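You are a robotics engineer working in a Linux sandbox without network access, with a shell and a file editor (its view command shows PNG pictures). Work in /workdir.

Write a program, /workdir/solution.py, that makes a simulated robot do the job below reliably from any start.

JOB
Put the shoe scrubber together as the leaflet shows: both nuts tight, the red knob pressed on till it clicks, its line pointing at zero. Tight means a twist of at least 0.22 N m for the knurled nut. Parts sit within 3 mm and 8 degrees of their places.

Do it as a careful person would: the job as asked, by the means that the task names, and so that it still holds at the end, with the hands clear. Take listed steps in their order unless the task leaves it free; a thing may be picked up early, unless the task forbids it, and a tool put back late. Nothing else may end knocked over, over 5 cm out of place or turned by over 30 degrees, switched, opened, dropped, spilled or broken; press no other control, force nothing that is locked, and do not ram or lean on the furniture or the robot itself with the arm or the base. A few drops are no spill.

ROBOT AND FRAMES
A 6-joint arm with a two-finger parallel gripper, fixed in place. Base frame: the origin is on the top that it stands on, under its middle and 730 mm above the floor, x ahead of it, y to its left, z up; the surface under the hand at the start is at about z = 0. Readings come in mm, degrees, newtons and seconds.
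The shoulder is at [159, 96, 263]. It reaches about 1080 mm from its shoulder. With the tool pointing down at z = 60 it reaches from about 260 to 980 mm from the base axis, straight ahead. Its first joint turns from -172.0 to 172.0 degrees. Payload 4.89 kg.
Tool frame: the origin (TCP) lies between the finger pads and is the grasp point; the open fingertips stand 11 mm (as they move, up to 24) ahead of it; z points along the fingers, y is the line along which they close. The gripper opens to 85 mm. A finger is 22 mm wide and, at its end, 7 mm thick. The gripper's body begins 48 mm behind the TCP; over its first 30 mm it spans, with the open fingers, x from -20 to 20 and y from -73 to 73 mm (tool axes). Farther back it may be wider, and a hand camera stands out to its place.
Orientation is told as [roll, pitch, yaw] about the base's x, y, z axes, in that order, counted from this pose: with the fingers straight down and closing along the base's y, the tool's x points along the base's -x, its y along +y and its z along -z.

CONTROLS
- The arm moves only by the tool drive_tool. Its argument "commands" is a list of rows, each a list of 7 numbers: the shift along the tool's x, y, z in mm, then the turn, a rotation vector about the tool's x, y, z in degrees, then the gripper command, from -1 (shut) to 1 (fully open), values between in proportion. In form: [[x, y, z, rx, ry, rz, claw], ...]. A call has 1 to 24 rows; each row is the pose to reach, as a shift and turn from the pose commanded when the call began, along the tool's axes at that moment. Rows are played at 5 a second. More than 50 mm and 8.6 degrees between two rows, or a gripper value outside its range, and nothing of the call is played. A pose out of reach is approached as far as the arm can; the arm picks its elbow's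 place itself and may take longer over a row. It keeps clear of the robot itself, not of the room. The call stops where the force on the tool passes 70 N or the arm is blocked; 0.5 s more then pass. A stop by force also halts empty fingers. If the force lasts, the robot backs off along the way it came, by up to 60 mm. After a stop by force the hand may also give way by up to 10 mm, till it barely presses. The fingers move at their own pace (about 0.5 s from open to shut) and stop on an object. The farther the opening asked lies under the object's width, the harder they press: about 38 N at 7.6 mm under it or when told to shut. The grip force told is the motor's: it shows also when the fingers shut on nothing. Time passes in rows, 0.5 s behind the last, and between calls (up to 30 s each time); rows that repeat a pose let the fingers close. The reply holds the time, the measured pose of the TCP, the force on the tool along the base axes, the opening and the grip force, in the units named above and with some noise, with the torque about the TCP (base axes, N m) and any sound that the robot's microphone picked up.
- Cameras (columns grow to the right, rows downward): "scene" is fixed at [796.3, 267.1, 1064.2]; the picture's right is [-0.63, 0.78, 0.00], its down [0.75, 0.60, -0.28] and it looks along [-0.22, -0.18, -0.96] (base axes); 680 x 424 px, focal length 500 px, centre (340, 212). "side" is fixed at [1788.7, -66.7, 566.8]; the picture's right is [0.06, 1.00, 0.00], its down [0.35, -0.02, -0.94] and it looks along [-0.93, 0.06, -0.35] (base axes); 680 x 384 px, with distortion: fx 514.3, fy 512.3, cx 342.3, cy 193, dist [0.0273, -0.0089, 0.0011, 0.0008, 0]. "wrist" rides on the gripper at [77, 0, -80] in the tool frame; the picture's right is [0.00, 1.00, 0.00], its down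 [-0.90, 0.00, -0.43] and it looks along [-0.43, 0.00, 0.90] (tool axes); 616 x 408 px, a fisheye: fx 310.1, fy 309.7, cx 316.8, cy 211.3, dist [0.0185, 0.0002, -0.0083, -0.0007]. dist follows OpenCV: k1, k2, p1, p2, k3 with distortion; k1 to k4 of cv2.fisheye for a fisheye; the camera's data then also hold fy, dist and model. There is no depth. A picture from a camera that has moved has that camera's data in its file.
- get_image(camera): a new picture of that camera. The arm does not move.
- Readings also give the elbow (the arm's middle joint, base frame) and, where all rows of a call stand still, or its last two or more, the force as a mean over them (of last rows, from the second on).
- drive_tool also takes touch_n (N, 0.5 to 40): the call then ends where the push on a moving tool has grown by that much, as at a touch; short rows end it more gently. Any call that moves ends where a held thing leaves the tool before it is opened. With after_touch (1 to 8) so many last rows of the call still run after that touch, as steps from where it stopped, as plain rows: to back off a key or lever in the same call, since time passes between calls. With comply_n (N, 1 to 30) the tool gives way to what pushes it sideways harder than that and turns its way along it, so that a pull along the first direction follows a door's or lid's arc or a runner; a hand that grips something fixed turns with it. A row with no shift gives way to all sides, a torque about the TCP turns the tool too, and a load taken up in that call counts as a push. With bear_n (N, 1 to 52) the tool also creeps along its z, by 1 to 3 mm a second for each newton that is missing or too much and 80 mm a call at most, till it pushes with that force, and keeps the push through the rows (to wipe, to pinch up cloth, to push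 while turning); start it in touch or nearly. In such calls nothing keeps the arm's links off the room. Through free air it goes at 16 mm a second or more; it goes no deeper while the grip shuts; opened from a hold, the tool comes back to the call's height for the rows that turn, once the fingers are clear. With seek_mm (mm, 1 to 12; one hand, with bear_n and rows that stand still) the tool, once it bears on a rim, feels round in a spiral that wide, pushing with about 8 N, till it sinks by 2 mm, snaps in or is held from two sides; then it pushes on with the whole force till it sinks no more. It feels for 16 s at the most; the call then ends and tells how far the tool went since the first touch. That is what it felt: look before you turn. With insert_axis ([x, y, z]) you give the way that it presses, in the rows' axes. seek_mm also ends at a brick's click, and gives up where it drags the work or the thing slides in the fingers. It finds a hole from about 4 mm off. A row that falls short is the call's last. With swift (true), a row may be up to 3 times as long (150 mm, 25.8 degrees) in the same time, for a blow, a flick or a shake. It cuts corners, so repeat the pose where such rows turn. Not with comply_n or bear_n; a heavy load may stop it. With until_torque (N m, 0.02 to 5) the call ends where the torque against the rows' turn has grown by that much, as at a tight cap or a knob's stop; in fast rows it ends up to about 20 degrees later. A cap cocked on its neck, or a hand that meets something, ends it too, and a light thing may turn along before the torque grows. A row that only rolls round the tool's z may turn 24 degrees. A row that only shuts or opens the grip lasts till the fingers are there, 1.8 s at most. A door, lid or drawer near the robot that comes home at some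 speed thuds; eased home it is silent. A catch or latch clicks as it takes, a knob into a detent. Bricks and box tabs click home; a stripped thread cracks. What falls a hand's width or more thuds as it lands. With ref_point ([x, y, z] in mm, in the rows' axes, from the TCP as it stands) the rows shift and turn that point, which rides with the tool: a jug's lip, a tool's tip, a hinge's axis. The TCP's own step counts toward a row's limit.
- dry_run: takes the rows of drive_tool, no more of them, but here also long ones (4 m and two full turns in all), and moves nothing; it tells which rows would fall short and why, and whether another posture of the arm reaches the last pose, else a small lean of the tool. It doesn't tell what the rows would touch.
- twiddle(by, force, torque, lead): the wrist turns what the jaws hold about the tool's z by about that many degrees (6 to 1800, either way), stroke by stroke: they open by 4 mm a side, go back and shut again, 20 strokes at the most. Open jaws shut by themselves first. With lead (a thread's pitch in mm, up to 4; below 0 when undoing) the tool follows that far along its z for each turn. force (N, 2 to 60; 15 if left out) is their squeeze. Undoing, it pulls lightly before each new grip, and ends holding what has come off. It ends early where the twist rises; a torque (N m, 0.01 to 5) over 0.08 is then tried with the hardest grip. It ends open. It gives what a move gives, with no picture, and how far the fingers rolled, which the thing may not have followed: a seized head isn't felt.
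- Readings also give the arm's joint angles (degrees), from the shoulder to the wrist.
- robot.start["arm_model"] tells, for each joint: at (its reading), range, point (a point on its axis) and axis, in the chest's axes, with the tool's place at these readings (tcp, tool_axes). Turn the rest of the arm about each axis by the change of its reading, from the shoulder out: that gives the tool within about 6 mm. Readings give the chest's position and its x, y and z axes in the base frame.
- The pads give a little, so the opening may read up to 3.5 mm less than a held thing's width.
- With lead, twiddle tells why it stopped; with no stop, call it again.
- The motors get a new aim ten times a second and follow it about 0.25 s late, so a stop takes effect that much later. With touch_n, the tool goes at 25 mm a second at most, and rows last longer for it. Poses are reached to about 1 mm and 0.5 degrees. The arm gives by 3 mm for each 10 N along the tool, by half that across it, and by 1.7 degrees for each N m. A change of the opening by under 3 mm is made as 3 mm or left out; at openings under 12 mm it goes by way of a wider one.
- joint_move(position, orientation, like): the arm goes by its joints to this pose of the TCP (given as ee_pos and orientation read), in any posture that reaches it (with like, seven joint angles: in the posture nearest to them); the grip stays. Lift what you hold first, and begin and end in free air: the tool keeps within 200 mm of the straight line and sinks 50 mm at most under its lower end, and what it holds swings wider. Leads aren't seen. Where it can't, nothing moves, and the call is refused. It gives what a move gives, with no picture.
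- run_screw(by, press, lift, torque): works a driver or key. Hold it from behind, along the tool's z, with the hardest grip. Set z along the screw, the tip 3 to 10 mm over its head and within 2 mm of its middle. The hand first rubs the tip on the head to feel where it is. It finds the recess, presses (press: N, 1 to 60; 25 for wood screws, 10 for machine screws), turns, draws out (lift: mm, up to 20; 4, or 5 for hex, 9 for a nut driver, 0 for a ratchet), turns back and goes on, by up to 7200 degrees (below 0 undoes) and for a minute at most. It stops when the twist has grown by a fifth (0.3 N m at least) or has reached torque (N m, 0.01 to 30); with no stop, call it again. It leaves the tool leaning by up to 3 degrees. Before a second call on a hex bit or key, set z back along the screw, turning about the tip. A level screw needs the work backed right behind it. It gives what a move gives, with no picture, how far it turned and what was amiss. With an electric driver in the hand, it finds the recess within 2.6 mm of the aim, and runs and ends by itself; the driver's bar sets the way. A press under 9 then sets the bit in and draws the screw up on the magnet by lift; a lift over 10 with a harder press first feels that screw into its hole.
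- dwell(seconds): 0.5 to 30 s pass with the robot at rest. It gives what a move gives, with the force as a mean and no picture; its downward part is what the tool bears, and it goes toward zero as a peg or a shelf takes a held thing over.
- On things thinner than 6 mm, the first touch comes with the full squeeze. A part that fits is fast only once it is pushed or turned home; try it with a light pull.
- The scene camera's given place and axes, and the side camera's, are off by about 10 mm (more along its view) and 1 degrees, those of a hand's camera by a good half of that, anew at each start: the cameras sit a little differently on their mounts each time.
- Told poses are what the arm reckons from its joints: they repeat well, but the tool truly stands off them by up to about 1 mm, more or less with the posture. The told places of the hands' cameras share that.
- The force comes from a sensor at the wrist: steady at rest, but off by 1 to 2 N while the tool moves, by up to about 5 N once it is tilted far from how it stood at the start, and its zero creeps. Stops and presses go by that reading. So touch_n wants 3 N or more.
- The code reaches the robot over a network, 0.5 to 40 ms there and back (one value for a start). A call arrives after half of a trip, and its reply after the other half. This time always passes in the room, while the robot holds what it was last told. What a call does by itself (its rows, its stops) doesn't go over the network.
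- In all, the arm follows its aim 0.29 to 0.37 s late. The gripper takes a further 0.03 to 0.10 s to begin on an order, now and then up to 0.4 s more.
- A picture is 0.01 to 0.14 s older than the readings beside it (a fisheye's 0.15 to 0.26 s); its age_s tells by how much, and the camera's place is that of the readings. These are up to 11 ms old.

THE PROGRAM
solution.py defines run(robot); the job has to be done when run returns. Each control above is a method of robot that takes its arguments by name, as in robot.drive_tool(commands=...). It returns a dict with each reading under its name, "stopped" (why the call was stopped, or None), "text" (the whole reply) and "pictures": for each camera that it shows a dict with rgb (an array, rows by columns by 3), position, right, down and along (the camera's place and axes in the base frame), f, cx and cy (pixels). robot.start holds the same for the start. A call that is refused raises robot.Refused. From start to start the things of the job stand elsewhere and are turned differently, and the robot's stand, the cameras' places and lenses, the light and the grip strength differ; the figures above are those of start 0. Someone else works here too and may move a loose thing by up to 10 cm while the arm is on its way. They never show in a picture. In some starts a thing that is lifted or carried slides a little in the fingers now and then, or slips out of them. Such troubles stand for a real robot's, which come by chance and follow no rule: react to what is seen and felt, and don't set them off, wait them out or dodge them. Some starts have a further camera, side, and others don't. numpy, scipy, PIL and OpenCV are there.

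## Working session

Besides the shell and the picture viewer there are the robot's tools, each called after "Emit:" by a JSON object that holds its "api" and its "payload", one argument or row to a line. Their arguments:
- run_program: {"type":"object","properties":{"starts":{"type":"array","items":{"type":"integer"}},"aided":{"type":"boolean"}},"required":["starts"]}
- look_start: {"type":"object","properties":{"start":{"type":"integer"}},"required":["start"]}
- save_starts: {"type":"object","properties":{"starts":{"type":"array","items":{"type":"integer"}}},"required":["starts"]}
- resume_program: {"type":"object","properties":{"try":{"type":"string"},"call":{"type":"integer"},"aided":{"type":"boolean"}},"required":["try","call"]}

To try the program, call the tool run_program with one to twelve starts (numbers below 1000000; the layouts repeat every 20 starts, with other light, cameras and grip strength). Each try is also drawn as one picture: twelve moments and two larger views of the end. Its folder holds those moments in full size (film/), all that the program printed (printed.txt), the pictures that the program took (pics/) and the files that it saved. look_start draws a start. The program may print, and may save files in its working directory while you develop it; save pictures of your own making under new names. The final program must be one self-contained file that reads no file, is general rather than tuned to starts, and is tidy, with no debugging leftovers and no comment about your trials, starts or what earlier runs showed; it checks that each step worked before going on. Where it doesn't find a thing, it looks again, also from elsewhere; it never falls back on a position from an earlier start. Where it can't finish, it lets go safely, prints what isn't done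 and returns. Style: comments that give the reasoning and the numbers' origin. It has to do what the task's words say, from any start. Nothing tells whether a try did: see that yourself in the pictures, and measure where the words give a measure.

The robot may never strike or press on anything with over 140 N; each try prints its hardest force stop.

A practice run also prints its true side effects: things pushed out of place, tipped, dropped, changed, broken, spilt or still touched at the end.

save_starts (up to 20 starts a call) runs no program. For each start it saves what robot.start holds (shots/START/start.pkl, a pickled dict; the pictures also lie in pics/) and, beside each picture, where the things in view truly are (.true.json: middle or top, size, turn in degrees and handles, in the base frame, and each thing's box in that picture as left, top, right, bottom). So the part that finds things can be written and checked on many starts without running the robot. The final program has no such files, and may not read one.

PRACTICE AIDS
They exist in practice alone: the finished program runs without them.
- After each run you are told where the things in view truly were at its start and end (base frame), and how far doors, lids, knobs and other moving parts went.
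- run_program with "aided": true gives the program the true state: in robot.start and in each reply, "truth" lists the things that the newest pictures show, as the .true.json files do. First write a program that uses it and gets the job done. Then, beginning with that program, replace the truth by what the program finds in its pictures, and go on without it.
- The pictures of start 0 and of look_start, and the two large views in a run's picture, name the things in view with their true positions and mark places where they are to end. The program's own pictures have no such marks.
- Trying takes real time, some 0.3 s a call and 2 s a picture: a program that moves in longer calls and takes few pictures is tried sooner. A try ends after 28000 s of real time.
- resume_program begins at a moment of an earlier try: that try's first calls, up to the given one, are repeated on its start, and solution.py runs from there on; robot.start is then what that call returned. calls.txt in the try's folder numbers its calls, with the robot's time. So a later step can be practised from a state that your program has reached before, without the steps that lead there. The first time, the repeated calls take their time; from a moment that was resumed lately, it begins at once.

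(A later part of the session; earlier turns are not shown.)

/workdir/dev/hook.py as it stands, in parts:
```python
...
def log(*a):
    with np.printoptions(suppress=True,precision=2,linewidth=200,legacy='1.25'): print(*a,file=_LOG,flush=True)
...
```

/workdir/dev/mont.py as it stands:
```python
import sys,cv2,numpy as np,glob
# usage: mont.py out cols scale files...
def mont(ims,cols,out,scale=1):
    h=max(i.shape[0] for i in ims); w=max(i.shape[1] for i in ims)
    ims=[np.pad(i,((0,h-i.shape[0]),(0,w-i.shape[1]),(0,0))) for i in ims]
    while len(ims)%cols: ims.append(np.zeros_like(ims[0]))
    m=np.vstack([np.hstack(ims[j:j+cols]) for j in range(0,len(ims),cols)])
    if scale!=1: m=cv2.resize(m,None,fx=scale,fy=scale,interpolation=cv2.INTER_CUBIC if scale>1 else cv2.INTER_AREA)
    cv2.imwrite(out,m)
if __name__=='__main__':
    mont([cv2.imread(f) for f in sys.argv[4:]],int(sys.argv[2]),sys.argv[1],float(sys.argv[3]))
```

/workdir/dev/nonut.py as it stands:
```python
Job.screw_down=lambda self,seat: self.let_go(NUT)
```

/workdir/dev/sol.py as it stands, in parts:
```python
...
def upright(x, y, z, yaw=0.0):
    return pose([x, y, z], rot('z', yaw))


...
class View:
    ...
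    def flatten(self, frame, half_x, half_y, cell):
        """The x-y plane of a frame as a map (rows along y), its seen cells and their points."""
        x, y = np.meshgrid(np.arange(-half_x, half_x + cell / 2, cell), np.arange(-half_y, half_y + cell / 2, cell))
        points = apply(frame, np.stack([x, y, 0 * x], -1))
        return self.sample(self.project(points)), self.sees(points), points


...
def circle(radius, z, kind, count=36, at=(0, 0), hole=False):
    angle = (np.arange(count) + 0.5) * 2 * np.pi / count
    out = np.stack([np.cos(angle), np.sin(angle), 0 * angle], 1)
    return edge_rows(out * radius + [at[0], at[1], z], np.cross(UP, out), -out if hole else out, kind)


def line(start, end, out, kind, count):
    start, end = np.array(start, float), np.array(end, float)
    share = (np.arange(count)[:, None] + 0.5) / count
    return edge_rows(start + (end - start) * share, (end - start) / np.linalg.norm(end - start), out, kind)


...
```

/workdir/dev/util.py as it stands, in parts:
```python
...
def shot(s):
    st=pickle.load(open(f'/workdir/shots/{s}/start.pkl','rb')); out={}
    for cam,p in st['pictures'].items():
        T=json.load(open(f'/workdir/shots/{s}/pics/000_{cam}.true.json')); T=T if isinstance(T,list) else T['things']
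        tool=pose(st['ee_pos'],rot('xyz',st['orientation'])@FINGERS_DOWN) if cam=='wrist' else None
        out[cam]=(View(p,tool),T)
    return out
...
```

Emit:
{"api": "run_program", "payload": {
  "starts": [102,103,104,105,106,107,108,109,110,116,118,119],
  "aided": true
}}

```text
start 102: the program ran to its end; ended at 602 s after 417 calls; force stops 0; side effects: scrub guard is still touched; picture: runs/019_start102/film.png
truly, at the start (base frame, mm): scrubber base middle [312.0, -489.0, 82.0], turned -11.0 degrees; seal collar middle [314.0, -693.0, 11.0], turned -78.0 degrees; blue brush disc middle [341.0, -102.0, 17.0], turned -71.0 degrees; yellow brush disc middle [253.0, -220.0, 17.0], turned -91.0 degrees; white brush disc middle [410.0, -707.0, 17.0], turned -68.0 degrees; seal collar middle [239.0, -695.0, 11.0], turned -103.0 degrees; blue brush disc middle [413.0, -813.0, 17.0], turned -103.0 degrees; yellow brush disc middle [354.0, -207.0, 17.0], turned -78.0 degrees; white brush disc middle [239.0, -115.0, 17.0], turned -105.0 degrees; splash guard middle [439.0, -143.0, 59.0], turned -83.0 degrees; soap cup middle [318.0, -836.0, 27.0], turned -88.0 degrees; knurled nut middle [316.0, -765.0, 15.0], turned -88.0 degrees; knurled nut middle [241.0, -767.0, 15.0], turned -88.0 degrees; speed knob middle [224.0, -862.0, 14.0], turned 76.0 degrees; shoe scrubber leaflet middle [640.0, -524.0, 133.0], turned -89.0 degrees; dark brush tray middle [327.0, -157.0, 9.0], turned -83.0 degrees
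truly, at the end (base frame, mm): scrubber base middle [312.0, -489.0, 82.0], turned -11.0 degrees; seal collar middle [339.0, -508.0, 65.0], turned -101.0 degrees; blue brush disc middle [339.0, -508.0, 85.0], turned -101.0 degrees; yellow brush disc middle [339.0, -509.0, 111.0], turned -101.0 degrees; white brush disc middle [211.0, -484.0, 137.0], turned -103.0 degrees; seal collar middle [212.0, -484.0, 65.0], turned 169.0 degrees; blue brush disc middle [211.0, -484.0, 85.0], turned -100.0 degrees; yellow brush disc middle [211.0, -484.0, 111.0], turned -101.0 degrees; white brush disc middle [339.0, -508.0, 137.0], turned -104.0 degrees; splash guard middle [361.0, -499.0, 277.0], turned -77.0 degrees; soap cup middle [318.0, -836.0, 27.0], turned -88.0 degrees; knurled nut middle [339.0, -508.0, 168.0], turned -84.0 degrees; knurled nut middle [211.0, -484.0, 168.0], turned -84.0 degrees; speed knob middle [224.0, -862.0, 14.0], turned 76.0 degrees; shoe scrubber leaflet middle [640.0, -524.0, 133.0], turned -89.0 degrees; dark parts tray middle [334.0, -762.0, 6.0], turned -88.0 degrees
Trying again: the white brush disc is not where it was.
Trying again: the splash guard is not where it was.
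Trying again: the splash guard would not go into its seat.
Trying again: the splash guard would not go into its seat.
Not finished: the splash guard could not be fitted.

start 103: the program ran to its end; ended at 732 s after 560 calls; force stops 0; side effects: none; picture: runs/019_start103/film.png
truly, at the start (base frame, mm): scrubber base middle [432.0, 440.0, 82.0], turned -92.0 degrees; seal collar middle [266.0, 429.0, 11.0], turned -169.0 degrees; blue brush disc middle [912.0, 428.0, 17.0], turned -155.0 degrees; yellow brush disc middle [785.0, 502.0, 17.0], turned -175.0 degrees; white brush disc middle [250.0, 332.0, 17.0], turned -159.0 degrees; seal collar middle [278.0, 508.0, 11.0], turned -96.0 degrees; blue brush disc middle [144.0, 331.0, 17.0], turned 166.0 degrees; yellow brush disc middle [808.0, 403.0, 17.0], turned -162.0 degrees; white brush disc middle [888.0, 527.0, 17.0], turned 171.0 degrees; splash guard middle [881.0, 326.0, 59.0], turned -167.0 degrees; soap cup middle [123.0, 427.0, 27.0], turned -179.0 degrees; knurled nut middle [194.0, 428.0, 15.0], turned -179.0 degrees; knurled nut middle [172.0, 591.0, 11.0], turned 105.0 degrees; speed knob middle [44.0, 558.0, 10.0], turned -55.0 degrees; dark parts tray middle [196.0, 410.0, 6.0], turned -179.0 degrees
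truly, at the end (base frame, mm): scrubber base middle [432.0, 440.0, 82.0], turned -92.0 degrees; blue brush disc middle [422.0, 540.0, 85.0], turned 178.0 degrees; yellow brush disc middle [421.0, 540.0, 111.0], turned 177.0 degrees; white brush disc middle [422.0, 541.0, 137.0], turned 177.0 degrees; blue brush disc middle [417.0, 411.0, 85.0], turned -180.0 degrees; yellow brush disc middle [417.0, 410.0, 111.0], turned 178.0 degrees; white brush disc middle [417.0, 410.0, 137.0], turned 176.0 degrees; splash guard middle [495.0, 472.0, 113.0], turned -92.0 degrees; soap cup middle [470.0, 314.0, 81.0], turned -151.0 degrees; knurled nut middle [417.0, 411.0, 168.0], turned 149.0 degrees; knurled nut middle [422.0, 541.0, 168.0], turned 88.0 degrees; speed knob middle [387.0, 318.0, 70.0], turned -90.0 degrees; shoe scrubber leaflet middle [384.0, 135.0, 133.0], turned 176.0 degrees; dark parts tray middle [196.0, 410.0, 6.0], turned -179.0 degrees
Trying again: the hand fell short of its aim.

start 104: the program did not end by itself; ended at 67 s after 44 calls; force stops 0; side effects: scrub seal0 is still touched; picture: runs/019_start104/film.png
truly, at the start (base frame, mm): scrubber base middle [621.0, 55.0, 82.0], turned 42.0 degrees; seal collar middle [383.0, 226.0, 11.0], turned 148.0 degrees; blue brush disc middle [820.0, -243.0, 17.0], turned 140.0 degrees; yellow brush disc middle [835.0, -97.0, 17.0], turned 120.0 degrees; white brush disc middle [307.0, 165.0, 17.0], turned 158.0 degrees; seal collar middle [433.0, 282.0, 11.0], turned 123.0 degrees; blue brush disc middle [228.0, 236.0, 17.0], turned 123.0 degrees; yellow brush disc middle [755.0, -159.0, 17.0], turned 133.0 degrees; white brush disc middle [900.0, -180.0, 17.0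], turned 106.0 degrees; splash guard middle [715.0, -258.0, 59.0], turned 128.0 degrees; soap cup middle [276.0, 321.0, 27.0], turned 138.0 degrees; knurled nut middle [330.0, 273.0, 15.0], turned 138.0 degrees; knurled nut middle [379.0, 329.0, 15.0], turned 138.0 degrees; speed knob middle [457.0, 433.0, 10.0], turned -171.0 degrees; shoe scrubber leaflet middle [345.0, -193.0, 133.0], turned 125.0 degrees
truly, at the end (base frame, mm): scrubber base middle [621.0, 55.0, 82.0], turned 42.0 degrees; seal collar middle [556.0, -23.0, 97.0], turned 132.0 degrees; blue brush disc middle [820.0, -243.0, 17.0], turned 140.0 degrees; yellow brush disc middle [835.0, -97.0, 17.0], turned 120.0 degrees; white brush disc middle [307.0, 165.0, 17.0], turned 158.0 degrees; seal collar middle [433.0, 282.0, 11.0], turned 123.0 degrees; blue brush disc middle [228.0, 236.0, 17.0], turned 123.0 degrees; yellow brush disc middle [755.0, -159.0, 17.0], turned 133.0 degrees; white brush disc middle [900.0, -180.0, 17.0], turned 106.0 degrees; splash guard middle [715.0, -258.0, 59.0], turned 128.0 degrees; soap cup middle [276.0, 321.0, 27.0], turned 138.0 degrees; knurled nut middle [330.0, 273.0, 15.0], turned 138.0 degrees; knurled nut middle [379.0, 329.0, 15.0], turned 138.0 degrees; speed knob middle [457.0, 433.0, 10.0], turned -171.0 degrees; shoe scrubber leaflet middle [345.0, -193.0, 133.0], turned 125.0 degrees; dark brush tray middle [803.0, -189.0, 9.0], turned 128.0 degrees

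start 105: the program ran to its end; ended at 701 s after 489 calls; force stops 0; side effects: none; picture: runs/019_start105/film.png
truly, at the start (base frame, mm): scrubber base middle [615.0, 11.0, 82.0], turned -159.0 degrees; seal collar middle [418.0, 194.0, 11.0], turned 145.0 degrees; blue brush disc middle [875.0, -271.0, 17.0], turned 157.0 degrees; yellow brush disc middle [847.0, -126.0, 17.0], turned 137.0 degrees; white brush disc middle [338.0, 138.0, 17.0], turned 155.0 degrees; seal collar middle [487.0, 246.0, 11.0], turned 74.0 degrees; blue brush disc middle [263.0, 213.0, 17.0], turned 120.0 degrees; yellow brush disc middle [788.0, -210.0, 17.0], turned 150.0 degrees; white brush disc middle [934.0, -188.0, 17.0], turned 123.0 degrees; splash guard middle [779.0, -315.0, 59.0], turned 145.0 degrees; soap cup middle [316.0, 295.0, 27.0], turned 135.0 degrees; knurled nut middle [367.0, 245.0, 15.0], turned 135.0 degrees; knurled nut middle [415.0, 347.0, 15.0], turned -14.0 degrees; speed knob middle [313.0, 395.0, 10.0], turned -42.0 degrees; dark parts tray middle [355.0, 231.0, 6.0], turned 135.0 degrees; shoe scrubber leaflet middle [360.0, -164.0, 133.0], turned 135.0 degrees
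truly, at the end (base frame, mm): scrubber base middle [615.0, 11.0, 82.0], turned -159.0 degrees; seal collar middle [703.0, 59.0, 65.0], turned 109.0 degrees; blue brush disc middle [582.0, 13.0, 85.0], turned -159.0 degrees; yellow brush disc middle [581.0, 13.0, 111.0], turned 109.0 degrees; white brush disc middle [704.0, 59.0, 137.0], turned 110.0 degrees; seal collar middle [582.0, 13.0, 65.0], turned 21.0 degrees; blue brush disc middle [704.0, 59.0, 85.0], turned 112.0 degrees; yellow brush disc middle [704.0, 59.0, 111.0], turned -159.0 degrees; white brush disc middle [581.0, 13.0, 137.0], turned 110.0 degrees; splash guard middle [670.0, -35.0, 113.0], turned -159.0 degrees; soap cup middle [514.0, -73.0, 81.0], turned 110.0 degrees; knurled nut middle [582.0, 13.0, 168.0], turned 111.0 degrees; knurled nut middle [703.0, 59.0, 168.0], turned -52.0 degrees; speed knob middle [485.0, 4.0, 70.0], turned -159.0 degrees; shoe scrubber leaflet middle [360.0, -164.0, 133.0], turned 135.0 degrees
Trying again: the white brush disc is not where it was.

start 106: the program ran to its end; ended at 179 s after 117 calls; force stops 0; side effects: none; picture: runs/019_start106/film.png
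truly, at the start (base frame, mm): scrubber base middle [468.0, 471.0, 82.0], turned 102.0 degrees; seal collar middle [258.0, 426.0, 11.0], turned -171.0 degrees; blue brush disc middle [866.0, 409.0, 17.0], turned -169.0 degrees; yellow brush disc middle [762.0, 513.0, 17.0], turned 171.0 degrees; white brush disc middle [239.0, 331.0, 17.0], turned -161.0 degrees; seal collar middle [260.0, 501.0, 11.0], turned 164.0 degrees; blue brush disc middle [133.0, 333.0, 17.0], turned 164.0 degrees; yellow brush disc middle [760.0, 411.0, 17.0], turned -176.0 degrees; white brush disc middle [868.0, 511.0, 17.0], turned 157.0 degrees; splash guard middle [812.0, 318.0, 59.0], turned 179.0 degrees; soap cup middle [116.0, 430.0, 27.0], turned 179.0 degrees; knurled nut middle [187.0, 428.0, 15.0], turned 179.0 degrees; knurled nut middle [176.0, 687.0, 11.0], turned -22.0 degrees; speed knob middle [117.0, 505.0, 14.0], turned -146.0 degrees; shoe scrubber leaflet middle [384.0, 115.0, 133.0], turned -171.0 degrees
truly, at the end (base frame, mm): scrubber base middle [468.0, 471.0, 82.0], turned 102.0 degrees; seal collar middle [503.0, 376.0, 65.0], turned -169.0 degrees; blue brush disc middle [866.0, 409.0, 17.0], turned -169.0 degrees; yellow brush disc middle [762.0, 513.0, 17.0], turned 171.0 degrees; white brush disc middle [239.0, 331.0, 17.0], turned -161.0 degrees; seal collar middle [476.0, 503.0, 65.0], turned -169.0 degrees; blue brush disc middle [133.0, 333.0, 17.0], turned 164.0 degrees; yellow brush disc middle [760.0, 411.0, 17.0], turned -176.0 degrees; white brush disc middle [868.0, 511.0, 17.0], turned 157.0 degrees; splash guard middle [812.0, 318.0, 59.0], turned 179.0 degrees; soap cup middle [116.0, 430.0, 27.0], turned 179.0 degrees; knurled nut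 middle [187.0, 428.0, 15.0], turned 179.0 degrees; knurled nut middle [176.0, 687.0, 11.0], turned -22.0 degrees; speed knob middle [117.0, 505.0, 14.0], turned -146.0 degrees; dark parts tray middle [188.0, 410.0, 6.0], turned 179.0 degrees
Trying again: the seal collar is not where it was.
Trying again: the hand was stopped on its way.
Trying again: the hand was stopped on its way.
Trying again: the hand was stopped on its way.
Not finished: the blue brush disc could not be fitted.

start 107: the program ran to its end; ended at 549 s after 407 calls; force stops 0; side effects: scrub guard is still touched; picture: runs/019_start107/film.png
truly, at the start (base frame, mm): scrubber base middle [342.0, -456.0, 82.0], turned 88.0 degrees; seal collar middle [319.0, -692.0, 11.0], turned -80.0 degrees; blue brush disc middle [336.0, -93.0, 17.0], turned -71.0 degrees; yellow brush disc middle [247.0, -210.0, 17.0], turned -91.0 degrees; white brush disc middle [415.0, -709.0, 17.0], turned -70.0 degrees; seal collar middle [244.0, -692.0, 11.0], turned -105.0 degrees; blue brush disc middle [414.0, -815.0, 17.0], turned -105.0 degrees; yellow brush disc middle [348.0, -198.0, 17.0], turned -78.0 degrees; white brush disc middle [235.0, -105.0, 17.0], turned -105.0 degrees; splash guard middle [433.0, -134.0, 59.0], turned -83.0 degrees; soap cup middle [318.0, -835.0, 27.0], turned -90.0 degrees; knurled nut middle [319.0, -764.0, 15.0], turned -90.0 degrees; knurled nut middle [257.0, -767.0, 15.0], turned 28.0 degrees; speed knob middle [127.0, -784.0, 10.0], turned -101.0 degrees; pink t-shirt middle [648.0, -87.0, 46.0], its own corners (two of the hem, then the upper outer ends) [[747.0, -129.0, 2.0], [715.0, -110.0, 2.0], [745.0, -47.0, 31.0], [744.0, -61.0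, 4.0]], the middle of its top edge [590.0, -65.0, 79.0], 12% lying open; dark brush tray middle [322.0, -148.0, 9.0], turned -83.0 degrees
truly, at the end (base frame, mm): scrubber base middle [342.0, -456.0, 82.0], turned 88.0 degrees; seal collar middle [353.0, -557.0, 65.0], turned -91.0 degrees; blue brush disc middle [357.0, -427.0, 85.0], turned -92.0 degrees; yellow brush disc middle [357.0, -426.0, 111.0], turned -91.0 degrees; white brush disc middle [353.0, -557.0, 137.0], turned -93.0 degrees; seal collar middle [357.0, -427.0, 65.0], turned -93.0 degrees; blue brush disc middle [353.0, -557.0, 85.0], turned -92.0 degrees; yellow brush disc middle [353.0, -556.0, 111.0], turned -92.0 degrees; white brush disc middle [357.0, -427.0, 137.0], turned 179.0 degrees; splash guard middle [390.0, -459.0, 274.0], turned -73.0 degrees; soap cup middle [318.0, -835.0, 27.0], turned -90.0 degrees; knurled nut middle [357.0, -427.0, 168.0], turned -96.0 degrees; knurled nut middle [353.0, -557.0, 168.0], turned -23.0 degrees; speed knob middle [127.0, -784.0, 10.0], turned -101.0 degrees; shoe scrubber leaflet middle [645.0, -508.0, 133.0], turned -84.0 degrees; dark brush tray middle [322.0, -148.0, 9.0], turned -83.0 degrees
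Trying again: the blue brush disc is not where it was.
Trying again: the splash guard would not go into its seat.
Trying again: the splash guard would not go into its seat.
Trying again: the splash guard would not go into its seat.
Not finished: the splash guard could not be fitted.

start 108: the program ran to its end; ended at 683 s after 461 calls; force stops 0; side effects: none; picture: runs/019_start108/film.png
truly, at the start (base frame, mm): scrubber base middle [608.0, 19.0, 82.0], turned 62.0 degrees; seal collar middle [401.0, 197.0, 11.0], turned 148.0 degrees; blue brush disc middle [847.0, -273.0, 17.0], turned 139.0 degrees; yellow brush disc middle [866.0, -128.0, 17.0], turned 119.0 degrees; white brush disc middle [324.0, 137.0, 17.0], turned 158.0 degrees; seal collar middle [452.0, 252.0, 11.0], turned 123.0 degrees; blue brush disc middle [246.0, 209.0, 17.0], turned 123.0 degrees; yellow brush disc middle [784.0, -188.0, 17.0], turned 132.0 degrees; white brush disc middle [929.0, -213.0, 17.0], turned 105.0 degrees; splash guard middle [742.0, -286.0, 59.0], turned 127.0 degrees; soap cup middle [296.0, 293.0, 27.0], turned 138.0 degrees; knurled nut middle [348.0, 245.0, 15.0], turned 138.0 degrees; knurled nut middle [535.0, 427.0, 11.0], turned 81.0 degrees; speed knob middle [455.0, 405.0, 10.0], turned 57.0 degrees; dark parts tray middle [338.0, 231.0, 6.0], turned 138.0 degrees; shoe scrubber leaflet middle [330.0, -189.0, 133.0], turned 123.0 degrees
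truly, at the end (base frame, mm): scrubber base middle [608.0, 19.0, 82.0], turned 62.0 degrees; seal collar middle [575.0, -76.0, 65.0], turned 152.0 degrees; blue brush disc middle [575.0, -76.0, 85.0], turned 153.0 degrees; yellow brush disc middle [635.0, 39.0, 111.0], turned 152.0 degrees; white brush disc middle [575.0, -76.0, 137.0], turned 150.0 degrees; seal collar middle [635.0, 39.0, 65.0], turned 64.0 degrees; blue brush disc middle [635.0, 39.0, 85.0], turned 62.0 degrees; yellow brush disc middle [575.0, -76.0, 111.0], turned 152.0 degrees; white brush disc middle [635.0, 39.0, 137.0], turned 153.0 degrees; splash guard middle [537.0, 17.0, 113.0], turned -118.0 degrees; soap cup middle [628.0, 148.0, 81.0], turned -10.0 degrees; knurled nut middle [635.0, 39.0, 168.0], turned 110.0 degrees; knurled nut middle [574.0, -76.0, 168.0], turned 24.0 degrees; speed knob middle [701.0, 111.0, 70.0], turned 62.0 degrees; shoe scrubber leaflet middle [330.0, -189.0, 133.0], turned 123.0 degrees

start 109: the program ran to its end; ended at 226 s after 154 calls; force stops 0; side effects: none; picture: runs/019_start109/film.png
truly, at the start (base frame, mm): scrubber base middle [337.0, 43.0, 82.0], turned 96.0 degrees; seal collar middle [328.0, -210.0, 11.0], turned -89.0 degrees; blue brush disc middle [321.0, 429.0, 17.0], turned -74.0 degrees; yellow brush disc middle [226.0, 316.0, 17.0], turned -94.0 degrees; white brush disc middle [420.0, -241.0, 17.0], turned -79.0 degrees; seal collar middle [254.0, -198.0, 11.0], turned -114.0 degrees; blue brush disc middle [404.0, -346.0, 17.0], turned -114.0 degrees; yellow brush disc middle [327.0, 323.0, 17.0], turned -81.0 degrees; white brush disc middle [219.0, 422.0, 17.0], turned -108.0 degrees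; splash guard middle [416.0, 382.0, 59.0], turned -86.0 degrees; soap cup middle [306.0, -351.0, 27.0], turned -99.0 degrees; knurled nut middle [317.0, -281.0, 15.0], turned -99.0 degrees; knurled nut middle [221.0, -277.0, 15.0], turned -130.0 degrees; speed knob middle [230.0, -353.0, 14.0], turned -164.0 degrees; shoe scrubber leaflet middle [633.0, 0.0, 133.0], turned -82.0 degrees
truly, at the end (base frame, mm): scrubber base middle [337.0, 43.0, 82.0], turned 96.0 degrees; blue brush disc middle [348.0, 75.0, 85.0], turned -174.0 degrees; yellow brush disc middle [226.0, 316.0, 17.0], turned -94.0 degrees; white brush disc middle [420.0, -241.0, 17.0], turned -79.0 degrees; seal collar middle [348.0, 75.0, 65.0], turned -84.0 degrees; blue brush disc middle [361.0, -55.0, 85.0], turned -85.0 degrees; yellow brush disc middle [327.0, 323.0, 17.0], turned -81.0 degrees; white brush disc middle [219.0, 422.0, 17.0], turned -108.0 degrees; splash guard middle [416.0, 382.0, 59.0], turned -86.0 degrees; soap cup middle [306.0, -351.0, 27.0], turned -99.0 degrees; knurled nut middle [317.0, -281.0, 15.0], turned -99.0 degrees; knurled nut middle [221.0, -277.0, 15.0], turned -130.0 degrees; speed knob middle [230.0, -353.0, 14.0], turned -164.0 degrees; shoe scrubber leaflet middle [633.0, 0.0, 133.0], turned -82.0 degrees; dark brush tray middle [304.0, 375.0, 9.0], turned -86.0 degrees
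Trying again: the hand fell short of its aim.
Trying again: the hand fell short of its aim.
Trying again: the hand fell short of its aim.
Not finished: the yellow brush disc could not be fitted.

start 110: the program did not end by itself; ended at 38 s after 23 calls; force stops 0; side effects: none; picture: runs/019_start110/film.png
truly, at the start (base frame, mm): scrubber base middle [228.0, -530.0, 82.0], turned -17.0 degrees; seal collar middle [265.0, -740.0, 11.0], turned -79.0 degrees; blue brush disc middle [289.0, -141.0, 17.0], turned -74.0 degrees; yellow brush disc middle [193.0, -253.0, 17.0], turned -94.0 degrees; white brush disc middle [361.0, -756.0, 17.0], turned -69.0 degrees; seal collar middle [190.0, -741.0, 11.0], turned -104.0 degrees; blue brush disc middle [363.0, -862.0, 17.0], turned -104.0 degrees; yellow brush disc middle [295.0, -247.0, 17.0], turned -81.0 degrees; white brush disc middle [187.0, -147.0, 17.0], turned -108.0 degrees; splash guard middle [384.0, -188.0, 59.0], turned -86.0 degrees; soap cup middle [267.0, -883.0, 27.0], turned -89.0 degrees; knurled nut middle [266.0, -812.0, 15.0], turned -89.0 degrees; knurled nut middle [191.0, -813.0, 15.0], turned -89.0 degrees; speed knob middle [-23.0, -893.0, 10.0], turned -115.0 degrees; pink t-shirt middle [599.0, -136.0, 46.0], its own corners (two of the hem, then the upper outer ends) [[697.0, -179.0, 2.0], [665.0, -160.0, 2.0], [695.0, -97.0, 31.0], [694.0, -110.0, 4.0]], the middle of its top edge [540.0, -115.0, 79.0], 12% lying open; shoe scrubber leaflet middle [607.0, -533.0, 133.0], turned -76.0 degrees
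truly, at the end (base frame, mm): scrubber base middle [228.0, -530.0, 82.0], turned -17.0 degrees; seal collar middle [265.0, -740.0, 11.0], turned -79.0 degrees; blue brush disc middle [289.0, -141.0, 17.0], turned -74.0 degrees; yellow brush disc middle [193.0, -253.0, 17.0], turned -94.0 degrees; white brush disc middle [361.0, -756.0, 17.0], turned -69.0 degrees; seal collar middle [190.0, -741.0, 11.0], turned -104.0 degrees; blue brush disc middle [363.0, -862.0, 17.0], turned -104.0 degrees; yellow brush disc middle [295.0, -247.0, 17.0], turned -81.0 degrees; white brush disc middle [187.0, -147.0, 17.0], turned -108.0 degrees; splash guard middle [384.0, -188.0, 59.0], turned -86.0 degrees; soap cup middle [267.0, -883.0, 27.0], turned -89.0 degrees; knurled nut middle [266.0, -812.0, 15.0], turned -89.0 degrees; knurled nut middle [191.0, -813.0, 15.0], turned -89.0 degrees; speed knob middle [-23.0, -893.0, 10.0], turned -115.0 degrees; dark parts tray middle [284.0, -810.0, 6.0], turned -89.0 degrees; shoe scrubber leaflet middle [607.0, -533.0, 133.0], turned -76.0 degrees

start 116: the program ran to its end; ended at 173 s after 112 calls; force stops 0; side effects: none; picture: runs/019_start116/film.png
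truly, at the start (base frame, mm): scrubber base middle [515.0, 524.0, 82.0], turned 58.0 degrees; seal collar middle [261.0, 428.0, 11.0], turned -170.0 degrees; blue brush disc middle [900.0, 401.0, 17.0], turned -167.0 degrees; yellow brush disc middle [793.0, 502.0, 17.0], turned 173.0 degrees; white brush disc middle [243.0, 332.0, 17.0], turned -160.0 degrees; seal collar middle [261.0, 503.0, 11.0], turned 165.0 degrees; blue brush disc middle [137.0, 333.0, 17.0], turned 165.0 degrees; yellow brush disc middle [794.0, 400.0, 17.0], turned -174.0 degrees; white brush disc middle [899.0, 503.0, 17.0], turned 159.0 degrees; splash guard middle [848.0, 309.0, 59.0], turned -179.0 degrees; soap cup middle [118.0, 429.0, 27.0], turned 180.0 degrees; knurled nut middle [189.0, 429.0, 15.0], turned 180.0 degrees; knurled nut middle [166.0, 564.0, 13.0], turned -10.0 degrees; speed knob middle [115.0, 680.0, 10.0], turned 73.0 degrees; shoe scrubber leaflet middle [467.0, 110.0, 133.0], turned -169.0 degrees; pink t-shirt middle [863.0, 102.0, 46.0], its own corners (two of the hem, then the upper outer ends) [[820.0, 4.0, 2.0], [839.0, 35.0, 2.0], [903.0, 5.0, 31.0], [889.0, 6.0, 4.0]], the middle of its top edge [884.0, 160.0, 79.0], 12% lying open
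truly, at the end (base frame, mm): scrubber base middle [515.0, 524.0, 82.0], turned 58.0 degrees; seal collar middle [473.0, 431.0, 65.0], turned 147.0 degrees; blue brush disc middle [900.0, 401.0, 17.0], turned -167.0 degrees; yellow brush disc middle [793.0, 502.0, 17.0], turned 173.0 degrees; white brush disc middle [243.0, 332.0, 17.0], turned -160.0 degrees; seal collar middle [543.0, 542.0, 65.0], turned 149.0 degrees; blue brush disc middle [137.0, 333.0, 17.0], turned 165.0 degrees; yellow brush disc middle [794.0, 400.0, 17.0], turned -174.0 degrees; white brush disc middle [899.0, 503.0, 17.0], turned 159.0 degrees; splash guard middle [848.0, 309.0, 59.0], turned -179.0 degrees; soap cup middle [118.0, 429.0, 27.0], turned 180.0 degrees; knurled nut middle [189.0, 429.0, 15.0], turned 180.0 degrees; knurled nut middle [166.0, 564.0, 13.0], turned -10.0 degrees; speed knob middle [115.0, 680.0, 10.0], turned 73.0 degrees
Trying again: the hand was stopped on its way.
Trying again: the hand was stopped on its way.
Trying again: the hand was stopped on its way.
Not finished: the blue brush disc could not be fitted.

start 118: the program ran to its end; ended at 536 s after 360 calls; force stops 0; side effects: scrub guard is still touched; picture: runs/019_start118/film.png
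truly, at the start (base frame, mm): scrubber base middle [324.0, 39.0, 82.0], turned -8.0 degrees; seal collar middle [317.0, -190.0, 11.0], turned -80.0 degrees; blue brush disc middle [346.0, 460.0, 17.0], turned -79.0 degrees; yellow brush disc middle [243.0, 355.0, 17.0], turned -99.0 degrees; white brush disc middle [413.0, -207.0, 17.0], turned -70.0 degrees; seal collar middle [242.0, -190.0, 11.0], turned -105.0 degrees; blue brush disc middle [413.0, -313.0, 17.0], turned -105.0 degrees; yellow brush disc middle [345.0, 354.0, 17.0], turned -86.0 degrees; white brush disc middle [244.0, 461.0, 17.0], turned -113.0 degrees; splash guard middle [437.0, 406.0, 59.0], turned -91.0 degrees; soap cup middle [317.0, -333.0, 27.0], turned -90.0 degrees; knurled nut middle [317.0, -262.0, 15.0], turned -90.0 degrees; knurled nut middle [242.0, -262.0, 15.0], turned -90.0 degrees; speed knob middle [102.0, -310.0, 10.0], turned 165.0 degrees; shoe scrubber leaflet middle [650.0, 29.0, 133.0], turned -94.0 degrees; dark parts tray middle [335.0, -260.0, 6.0], turned -90.0 degrees
truly, at the end (base frame, mm): scrubber base middle [360.0, 46.0, 82.0], turned -7.0 degrees; seal collar middle [259.0, 44.0, 65.0], turned -96.0 degrees; blue brush disc middle [388.0, 29.0, 85.0], turned -95.0 degrees; yellow brush disc middle [259.0, 44.0, 111.0], turned 174.0 degrees; white brush disc middle [259.0, 44.0, 137.0], turned -7.0 degrees; seal collar middle [388.0, 29.0, 65.0], turned -7.0 degrees; blue brush disc middle [259.0, 44.0, 85.0], turned -96.0 degrees; yellow brush disc middle [389.0, 28.0, 111.0], turned -97.0 degrees; white brush disc middle [388.0, 29.0, 137.0], turned 174.0 degrees; splash guard middle [392.0, 84.0, 277.0], turned 163.0 degrees; soap cup middle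 [317.0, -333.0, 27.0], turned -90.0 degrees; knurled nut middle [388.0, 29.0, 168.0], turned -52.0 degrees; knurled nut middle [259.0, 44.0, 168.0], turned -97.0 degrees; speed knob middle [102.0, -310.0, 10.0], turned 165.0 degrees; shoe scrubber leaflet middle [650.0, 29.0, 133.0], turned -94.0 degrees
Trying again: the base is not where it was.
Trying again: the base is not where it was.
Trying again: the base is not where it was.
Not finished: the splash guard could not be fitted.

start 119: the program ran to its end; ended at 619 s after 443 calls; force stops 0; side effects: none; picture: runs/019_start119/film.png
truly, at the start (base frame, mm): scrubber base middle [625.0, 71.0, 82.0], turned -58.0 degrees; seal collar middle [418.0, 194.0, 11.0], turned 145.0 degrees; blue brush disc middle [854.0, -271.0, 17.0], turned 146.0 degrees; yellow brush disc middle [854.0, -124.0, 17.0], turned 126.0 degrees; white brush disc middle [338.0, 138.0, 17.0], turned 155.0 degrees; seal collar middle [471.0, 247.0, 11.0], turned 120.0 degrees; blue brush disc middle [263.0, 213.0, 17.0], turned 120.0 degrees; yellow brush disc middle [781.0, -195.0, 17.0], turned 139.0 degrees; white brush disc middle [928.0, -200.0, 17.0], turned 112.0 degrees; splash guard middle [751.0, -297.0, 59.0], turned 134.0 degrees; soap cup middle [316.0, 295.0, 27.0], turned 135.0 degrees; knurled nut middle [367.0, 245.0, 15.0], turned 135.0 degrees; knurled nut middle [432.0, 316.0, 15.0], turned -52.0 degrees; speed knob middle [384.0, 467.0, 10.0], turned -72.0 degrees; dark brush tray middle [832.0, -219.0, 9.0], turned 134.0 degrees; shoe scrubber leaflet middle [374.0, -153.0, 133.0], turned 136.0 degrees
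truly, at the end (base frame, mm): scrubber base middle [625.0, 71.0, 82.0], turned -58.0 degrees; seal collar middle [559.0, 148.0, 65.0], turned 121.0 degrees; blue brush disc middle [629.0, 38.0, 85.0], turned 123.0 degrees; yellow brush disc middle [629.0, 38.0, 111.0], turned 123.0 degrees; white brush disc middle [560.0, 148.0, 137.0], turned 122.0 degrees; seal collar middle [629.0, 38.0, 65.0], turned 125.0 degrees; blue brush disc middle [559.0, 148.0, 85.0], turned 123.0 degrees; yellow brush disc middle [559.0, 148.0, 111.0], turned -148.0 degrees; white brush disc middle [629.0, 38.0, 137.0], turned 121.0 degrees; splash guard middle [659.0, 134.0, 113.0], turned 122.0 degrees; soap cup middle [727.0, -11.0, 81.0], turned -133.0 degrees; knurled nut middle [629.0, 38.0, 168.0], turned 107.0 degrees; knurled nut middle [559.0, 148.0, 168.0], turned -79.0 degrees; speed knob middle [657.0, -55.0, 70.0], turned -58.0 degrees; shoe scrubber leaflet middle [374.0, -153.0, 133.0], turned 136.0 degrees
```

```bash
cd /workdir; free -m | head -2; dmesg 2>/dev/null | grep -i -E "oom|killed" | tail -3 | cut -c1-200; for s in 104 110; do tail -n 2 runs/019_start$s/log.txt | cut -c1-200; tail -n 3 runs/019_start$s/printed.txt; done; for s in 103 106 109 116; do echo "== $s"; grep -B1 -E "TROUBLE the hand" runs/019_start$s/log.txt | head -1 | sed 's/F \[.*w / /' | cut -c1-330; done
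```

```text
               total        used        free      shared  buff/cache   available
Mem:            3987         358        3469          13         386        3628
  #43 drive 14 {'touch_n': 12} t 64.3 [556.2, -22.8, 163.5] [0.0, 0.1, -1.7] F [0.2, -0.1, 0.5] Tz 0.01 w 30.0 43.4 j -18.3 13.1 -16.6  
feed (0, 0, 0) [  0.13   0.4  147.36  -0.35] False
  seen knurled nut 0.44 [ 190.68 -812.26] fit [ 190.81 -813.47   24.34] 0.83 ERR [-0.2 -0.5 -1.7] yaw 0 tilt 0
  seen white brush disc 0.98 [ 360.68 -757.26] fit [ 361.85 -756.34   26.85] 0.75 ERR [ 0.8 -0.3 -3.2] yaw -1 tilt 0
== 103
  #472 drive 10  t 594.9 [-12.5, 346.7, 330.1] [0.1, 13.8, 81.3]  5: the arm would meet the robot's body; short by 40.0 mm and 5.0 degrees)"}
== 106
  #93 drive 8  t 140.5 [154.9, 320.9, 328.0] [0.0, 14.4, 54.3]  4: the arm would meet the robot's body; short by 29.0 mm and 2.0 degrees)", 'the upper arm leant on something, up to 44 N': '', 'hardest press of base, trunk or arm so far': '39 N', 'stops so far': 1}
== 109
  #130 drive 8  t 191.6 [251.9, 286.9, 329.9] [-0.1, -0.3, 40.2]  2: the arm would meet the robot's body; short by 23.0 mm and 0.0 degrees)"}
== 116
  #88 drive 8  t 132.8 [153.5, 325.2, 329.9] [-0.2, 13.9, 54.0]  the measured one {'the upper arm leant on something, up to 19 N': '', 'stops so far': 1}
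```

```bash
cd /workdir; for s in 103 106 109 116; do echo "== $s"; grep -B4 -m1 -E "TROUBLE the hand" runs/019_start$s/log.txt | grep drive | sed 's/F \[.*\] Tz//' | cut -c1-150; done; python3 - <<'E'
import sys; sys.path.insert(0,'dev')
from util import *
ims=[]
for s in (9,10,33,34,16,3):
    v,T=shot(s)['scene']
    rgb,seen,P=v.flatten(upright(0,0,96),400,400,2)
    im=(rgb[...,::-1]*seen[...,None]).clip(0,255).astype(np.uint8)[::-1].copy()
    for x in range(-400,401,100): cv2.line(im,(200+x//2,0),(200+x//2,400),(0,255,0),1); cv2.line(im,(0,200+x//2),(400,200+x//2),(0,255,0),1)
    cv2.circle(im,(230,200),4,(0,0,255),-1); ims.append(im)
mont(ims,6,'tmp/a.png',.75)
E
```

```text
== 103
  #472 drive 10  t 594.9 [-12.5, 346.7, 330.1] [0.1, 13.8, 81.3]  -0.01 w 85.3 0.0 j 79.8 -12.7 -1.5  {'out of reach, approached as far as the arm can
== 106
  #91 drive 17  t 139.2 [170.7, 305.6, 328.4] [-0.2, 15.8, 54.9]  -0.03 w 85.3 0.0 j 47.5 -15.5 -7.1  
  #93 drive 8  t 140.5 [154.9, 320.9, 328.0] [0.0, 14.4, 54.3]  -0.05 w 85.3 0.1 j 50.6 -15.1 -3.5 STOP stopped in row 4: the arm was blocked (upper a
== 109
  #128 drive 16  t 190.5 [255.6, 282.4, 329.8] [-0.1, -0.3, 40.2]  0.02 w 85.1 0.1 j 32.3 -23.3 -7.8  
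  #130 drive 8  t 191.6 [251.9, 286.9, 329.9] [-0.1, -0.3, 40.2]  0.03 w 85.1 0.0 j 33.4 -23.0 -6.7  {'out of reach, approached as far as the arm can'
== 116
  #86 drive 18  t 131.5 [173.8, 306.7, 330.5] [0.2, 15.9, 54.2]  -0.03 w 85.2 0.0 j 46.9 -15.2 -7.0  
  #88 drive 8  t 132.8 [153.5, 325.2, 329.9] [-0.2, 13.9, 54.0]  0.02 w 85.2 0.0 j 51.3 -14.9 -2.6 STOP stopped in row 4: the arm was blocked; the com
```

View /workdir/tmp/a.png

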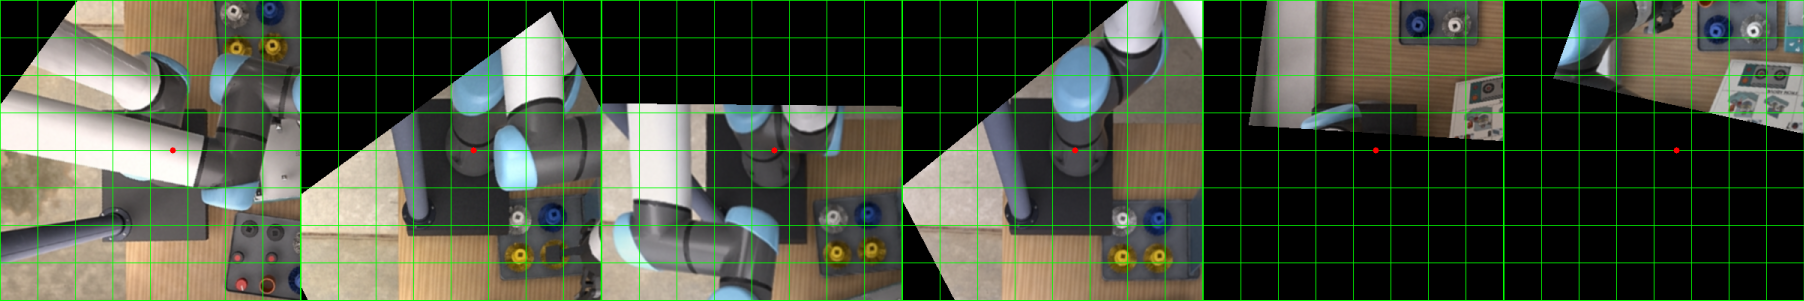

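```bash
cd /workdir; for s in 102 107 118; do echo "== $s"; awk '/grip splash/{f=1} f' runs/019_start$s/log.txt | grep -v '^  #' | grep -E '^(held|feed|follow|TROUB|measure)' | head -11 | cut -c1-150; done; cat > dev/slides.py <<'E'
import sys,re,glob,numpy as np
def nums(s): return [float(x) for x in re.findall(r'-?\d+\.?\d*(?:e-?\d+)?',s)]
for f in sorted(sum([glob.glob(f'/workdir/runs/{p}*/log.txt') for p in sys.argv[1:]],[])):
    kind='?'
    for l in open(f):
        l=l.rstrip()
        if 'PIC wrist' in l: last=l.split('wrist')[1]
        if l.startswith('grip'): kind=l.split()[1]
        if l.startswith('held'):
            n=nums(l); a=np.array(n[:6]); e=np.array(nums(l.split('ERR')[1])) if 'ERR' in l else np.zeros(5)
            if n[6]<.5 or np.abs(a[:3]).max()>1.6 or np.abs(e[:2]).max()>1.8 or abs(e[2])>3 or e[4]>2 or abs(e[3])>3: print(f.split('/')[-2][9:],last,kind,re.sub(r'\s+',' ',l[5:])[:130])
E
python3 dev/slides.py 019 | head -50
```

```text
== 102
measure [ 289.91 -842.41  114.59] 1.5 0.39 tilted 1.5 0.39 newest 0.02 ERR [-1.491e+02 -6.994e+02  6.000e-01] yaw 85 tilt 0
TROUBLE the splash guard is not where it was
measure [ 438.85 -143.78  112.94] 97.0 0.78 tilted 3.0 0.92 newest 0.78 ERR [-0.1 -0.8 -1.1] yaw -0 tilt 0
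measure [ 438.96 -143.56  113.42] 97.0 0.88 tilted 1.3 0.92 newest 0.99 ERR [-0.  -0.6 -0.6] yaw -0 tilt 0
held [ 0.44  0.5   0.    0.   -0.    0.02] 0.92 drops [0.92 1.   1.   0.81] ERR [ 0.4 -0.1 -0.6] yaw -0 tilt 0
held [ 0.46  0.13  6.    0.   -0.   -0.08] 1.0 drops [0.62 0.88 1.   1.  ] ERR [ 0.1  0.6 -6.1] yaw 0 tilt 0
held [ 0.16 -0.12  0.   -0.   -0.    0.11] 0.96 drops [0.96 0.88 0.77 0.58] ERR [-0.2 -0.4 -6. ] yaw -0 tilt 0
follow_base [-0.01  0.11  0.   -0.05] 1.0 33
held [ 0.21 -0.2  -0.   -0.    0.   -0.07] 1.0 drops [1.   0.92 0.62 0.58] ERR [ 0.2  1.  -6.6] yaw -0 tilt 0
follow_base [ 0.    0.12 -0.    0.09] 1.0 20
feed (0, 0, 0) [  0.32   0.53 176.91  -0.02] True
== 107
measure [ 433.85 -135.08  112.9 ] 96.7 0.8 tilted 2.2 0.91 newest 0.74 ERR [ 0.9 -1.1 -1.1] yaw -0 tilt 0
measure [ 433.73 -135.2   113.08] 96.7 0.88 tilted 1.5 0.93 newest 1.0 ERR [ 0.7 -1.2 -0.9] yaw -0 tilt 0
held [ 0.23  0.54  0.   -0.   -0.   -0.01] 0.92 drops [0.92 0.92 0.88 0.73] ERR [ 0.2 -0.9 -0.9] yaw -0 tilt 0
held [-0.67 -0.27 -0.   -0.   -0.    0.05] 0.58 drops [0.58 0.58 0.58 0.58] ERR [ 0.  -0.8 18.7] yaw -0 tilt 0
held [-0.35 -0.08 -0.    0.    0.   -0.1 ] 0.58 drops [0.58 0.58 0.58 0.67] ERR [ 0.6 -2.7 22.8] yaw -0 tilt 3
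follow_base [ 0.17  0.2  -0.01 -0.08] 0.98 100
held [-0.23 -0.12 -0.    0.    0.   -0.02] 0.54 drops [0.54 0.54 0.5  0.58] ERR [-0.8 -5.8 23.3] yaw 0 tilt 5
follow_base [-0.25 -0.18 -0.01  0.03] 1.0 51
feed (0, 0, 0) [ -0.34   0.57 178.8    0.02] True
feed (0, 0, 0) [ -0.11  -0.23 178.84   0.02] True
feed (0, 1.2, 0) [ -0.94   0.71 178.64   0.12] True
== 118
measure [437.04 405.54 111.7 ] 89.2 0.86 tilted 2.2 0.92 newest 0.8 ERR [ 0.  -0.5 -2.3] yaw 0 tilt 0
measure [436.86 405.66 111.68] 89.1 0.85 tilted 1.5 0.88 newest 0.9 ERR [-0.1 -0.3 -2.3] yaw 0 tilt 0
held [-0.19  0.63 -0.    0.   -0.   -0.14] 0.79 drops [0.79 0.79 0.92 0.83] ERR [-0.8 -0.1 -2.3] yaw 0 tilt 0
held [-0.38  0.07  0.   -0.   -0.    0.11] 0.75 drops [0.75 0.83 0.96 0.96] ERR [-0.8  0.9 -2.8] yaw -1 tilt 0
held [ 0.38 -0.04  0.   -0.   -0.   -0.25] 0.83 drops [0.83 0.83 0.75 0.71] ERR [ 0.1 -0.2 -1.5] yaw -0 tilt 0
follow_base [ 0.03 -0.11  0.01  0.06] 0.2 30
TROUBLE the base is not where it was
held [ 0.32  0.27 -0.   -0.   -0.    0.04] 0.88 drops [0.88 0.84 0.88 0.71] ERR [-0.   1.  -1.7] yaw 0 tilt 0
follow_base [ 0.13  0.13  0.01 -0.02] 0.17 30
TROUBLE the base is not where it was
held [ 0.06  0.12  0.   -0.   -0.   -0.12] 0.92 drops [0.92 0.84 0.84 0.76] ERR [-0.5  0.8 -2. ] yaw 0 tilt 0
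102 129 splash [ 0.46 0.13 6. 0. -0. -0.08] 1.0 drops [0.62 0.88 1. 1. ] ERR [ 0.1 0.6 -6.1] yaw 0 tilt 0
102 130 splash [ 0.16 -0.12 0. -0. -0. 0.11] 0.96 drops [0.96 0.88 0.77 0.58] ERR [-0.2 -0.4 -6. ] yaw -0 tilt 0
102 131 splash [ 0.21 -0.2 -0. -0. 0. -0.07] 1.0 drops [1. 0.92 0.62 0.58] ERR [ 0.2 1. -6.6] yaw -0 tilt 0
102 134 splash [ 0.07 0.08 -0. -0. 0. 0.09] 0.88 drops [0.88 0.83 0.71 0.58] ERR [-0.7 0.2 -7.1] yaw -0 tilt 1
102 135 splash [-0.58 0.12 -0. -0. 0. -0.08] 0.96 drops [0.96 0.81 0.58 0.58] ERR [-0.7 0.1 -6.6] yaw -0 tilt 1
103 048 blue [-0.91 0.79 2.91 -0.05 -0. 0.5 ] 0.72 drops [0.33 0.73 0.51 0.16] ERR [-1. 0.2 -0.7] yaw -1 tilt 0
103 050 blue [-0.2 0.35 -0.02 0.11 0.01 -1. ] 0.69 drops [0.67 0.48 0.13 0.12] ERR [ 0.6 0.7 -0.9] yaw -0 tilt 5
103 051 blue [ 0.18 -0.05 0.03 -0.03 0. 0.25] 0.66 drops [0.64 0.55 0.06 0.23] ERR [ 0.1 -0.4 -0.4] yaw -1 tilt 5
105 052 yellow [ 0.56 0.68 -0. -0. -0. 0.25] 0.48 drops [0.48 0.67 0.3 0.29] ERR [-0.7 0.1 1.4] yaw -0 tilt 0
105 087 white [-2.16 -0.3 2.99 -0. 0. 0.01] 0.8 drops [0.47 0.79 0.13 0.26] ERR [ 1.7 -0.9 -2.5] yaw 1 tilt 0
105 088 white [-0.17 -0.02 -0. 0. 0. -0.24] 0.82 drops [0.82 0.63 0.2 0.25] ERR [ 2.3 -1.4 -2.1] yaw 1 tilt 0
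107 113 splash [-0.67 -0.27 -0. -0. -0. 0.05] 0.58 drops [0.58 0.58 0.58 0.58] ERR [ 0. -0.8 18.7] yaw -0 tilt 0
107 114 splash [-0.35 -0.08 -0. 0. 0. -0.1 ] 0.58 drops [0.58 0.58 0.58 0.67] ERR [ 0.6 -2.7 22.8] yaw -0 tilt 3
107 115 splash [-0.23 -0.12 -0. 0. 0. -0.02] 0.54 drops [0.54 0.54 0.5 0.58] ERR [-0.8 -5.8 23.3] yaw 0 tilt 5
107 118 splash [-1.43 0.48 0. -0. -0. -0.06] 0.92 drops [0.92 0.88 0.88 0.71] ERR [ 0.3 -7.3 3.5] yaw -0 tilt 7
107 119 splash [-0.2 0.17 -0. 0. 0. -0. ] 0.88 drops [0.88 0.71 0.64 0.6 ] ERR [ 0.2 -8. 3.5] yaw 0 tilt 6
107 122 splash [ 0.43 -0.11 0. -0. -0. 0.06] 0.75 drops [0.75 0.79 0.8 0.72] ERR [ 0.6 -6.3 3.2] yaw 0 tilt 5
107 123 splash [ 0.34 -0.09 -0. 0. 0. -0.14] 0.96 drops [0.96 0.79 0.75 0.54] ERR [-0.2 -6.3 3.2] yaw 1 tilt 5
108 044 blue [ 0.08 0.18 0. -0. -0. 0.5 ] 0.48 drops [0.52 0.77 0.45 0.26] ERR [ 0.5 -0.2 -0. ] yaw -1 tilt 0
118 040 blue [ 0.76 -0. 0.16 0.15 -0. -0.73] 0.46 drops [0.44 0.56 0.38 0.46] ERR [-0.8 0.7 -1.2] yaw 1 tilt 0
119 053 yellow [-0.4 0. -0. -0. -0. 0. ] 0.47 drops [0.5 0.34 0.34 0.25] ERR [ 0.1 0.2 -0.4] yaw 0 tilt 0
119 073 white [ 0.72 -0.04 0. 0. -0. 1. ] 0.44 drops [0.46 0.67 0.57 0.17] ERR [-1.9 0.8 0.8] yaw 0 tilt 0
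119 080 white [-1.35 0.58 2.99 0.01 -0. -1.75] 0.75 drops [0.49 0.83 0.41 0.14] ERR [-0.2 0.1 -3. ] yaw 1 tilt 0
119 081 white [-0.71 -0.04 -0.01 0. 0. -0.24] 0.8 drops [0.76 0.41 0.16 0.24] ERR [ 0.4 -0.4 -3.5] yaw 1 tilt 0
119 082 white [ 0.51 0.1 0. -0. 0. 0.26] 0.72 drops [0.73 0.58 0.4 0.15] ERR [ 0.8 -0.2 -3.3] yaw 1 tilt 0
```

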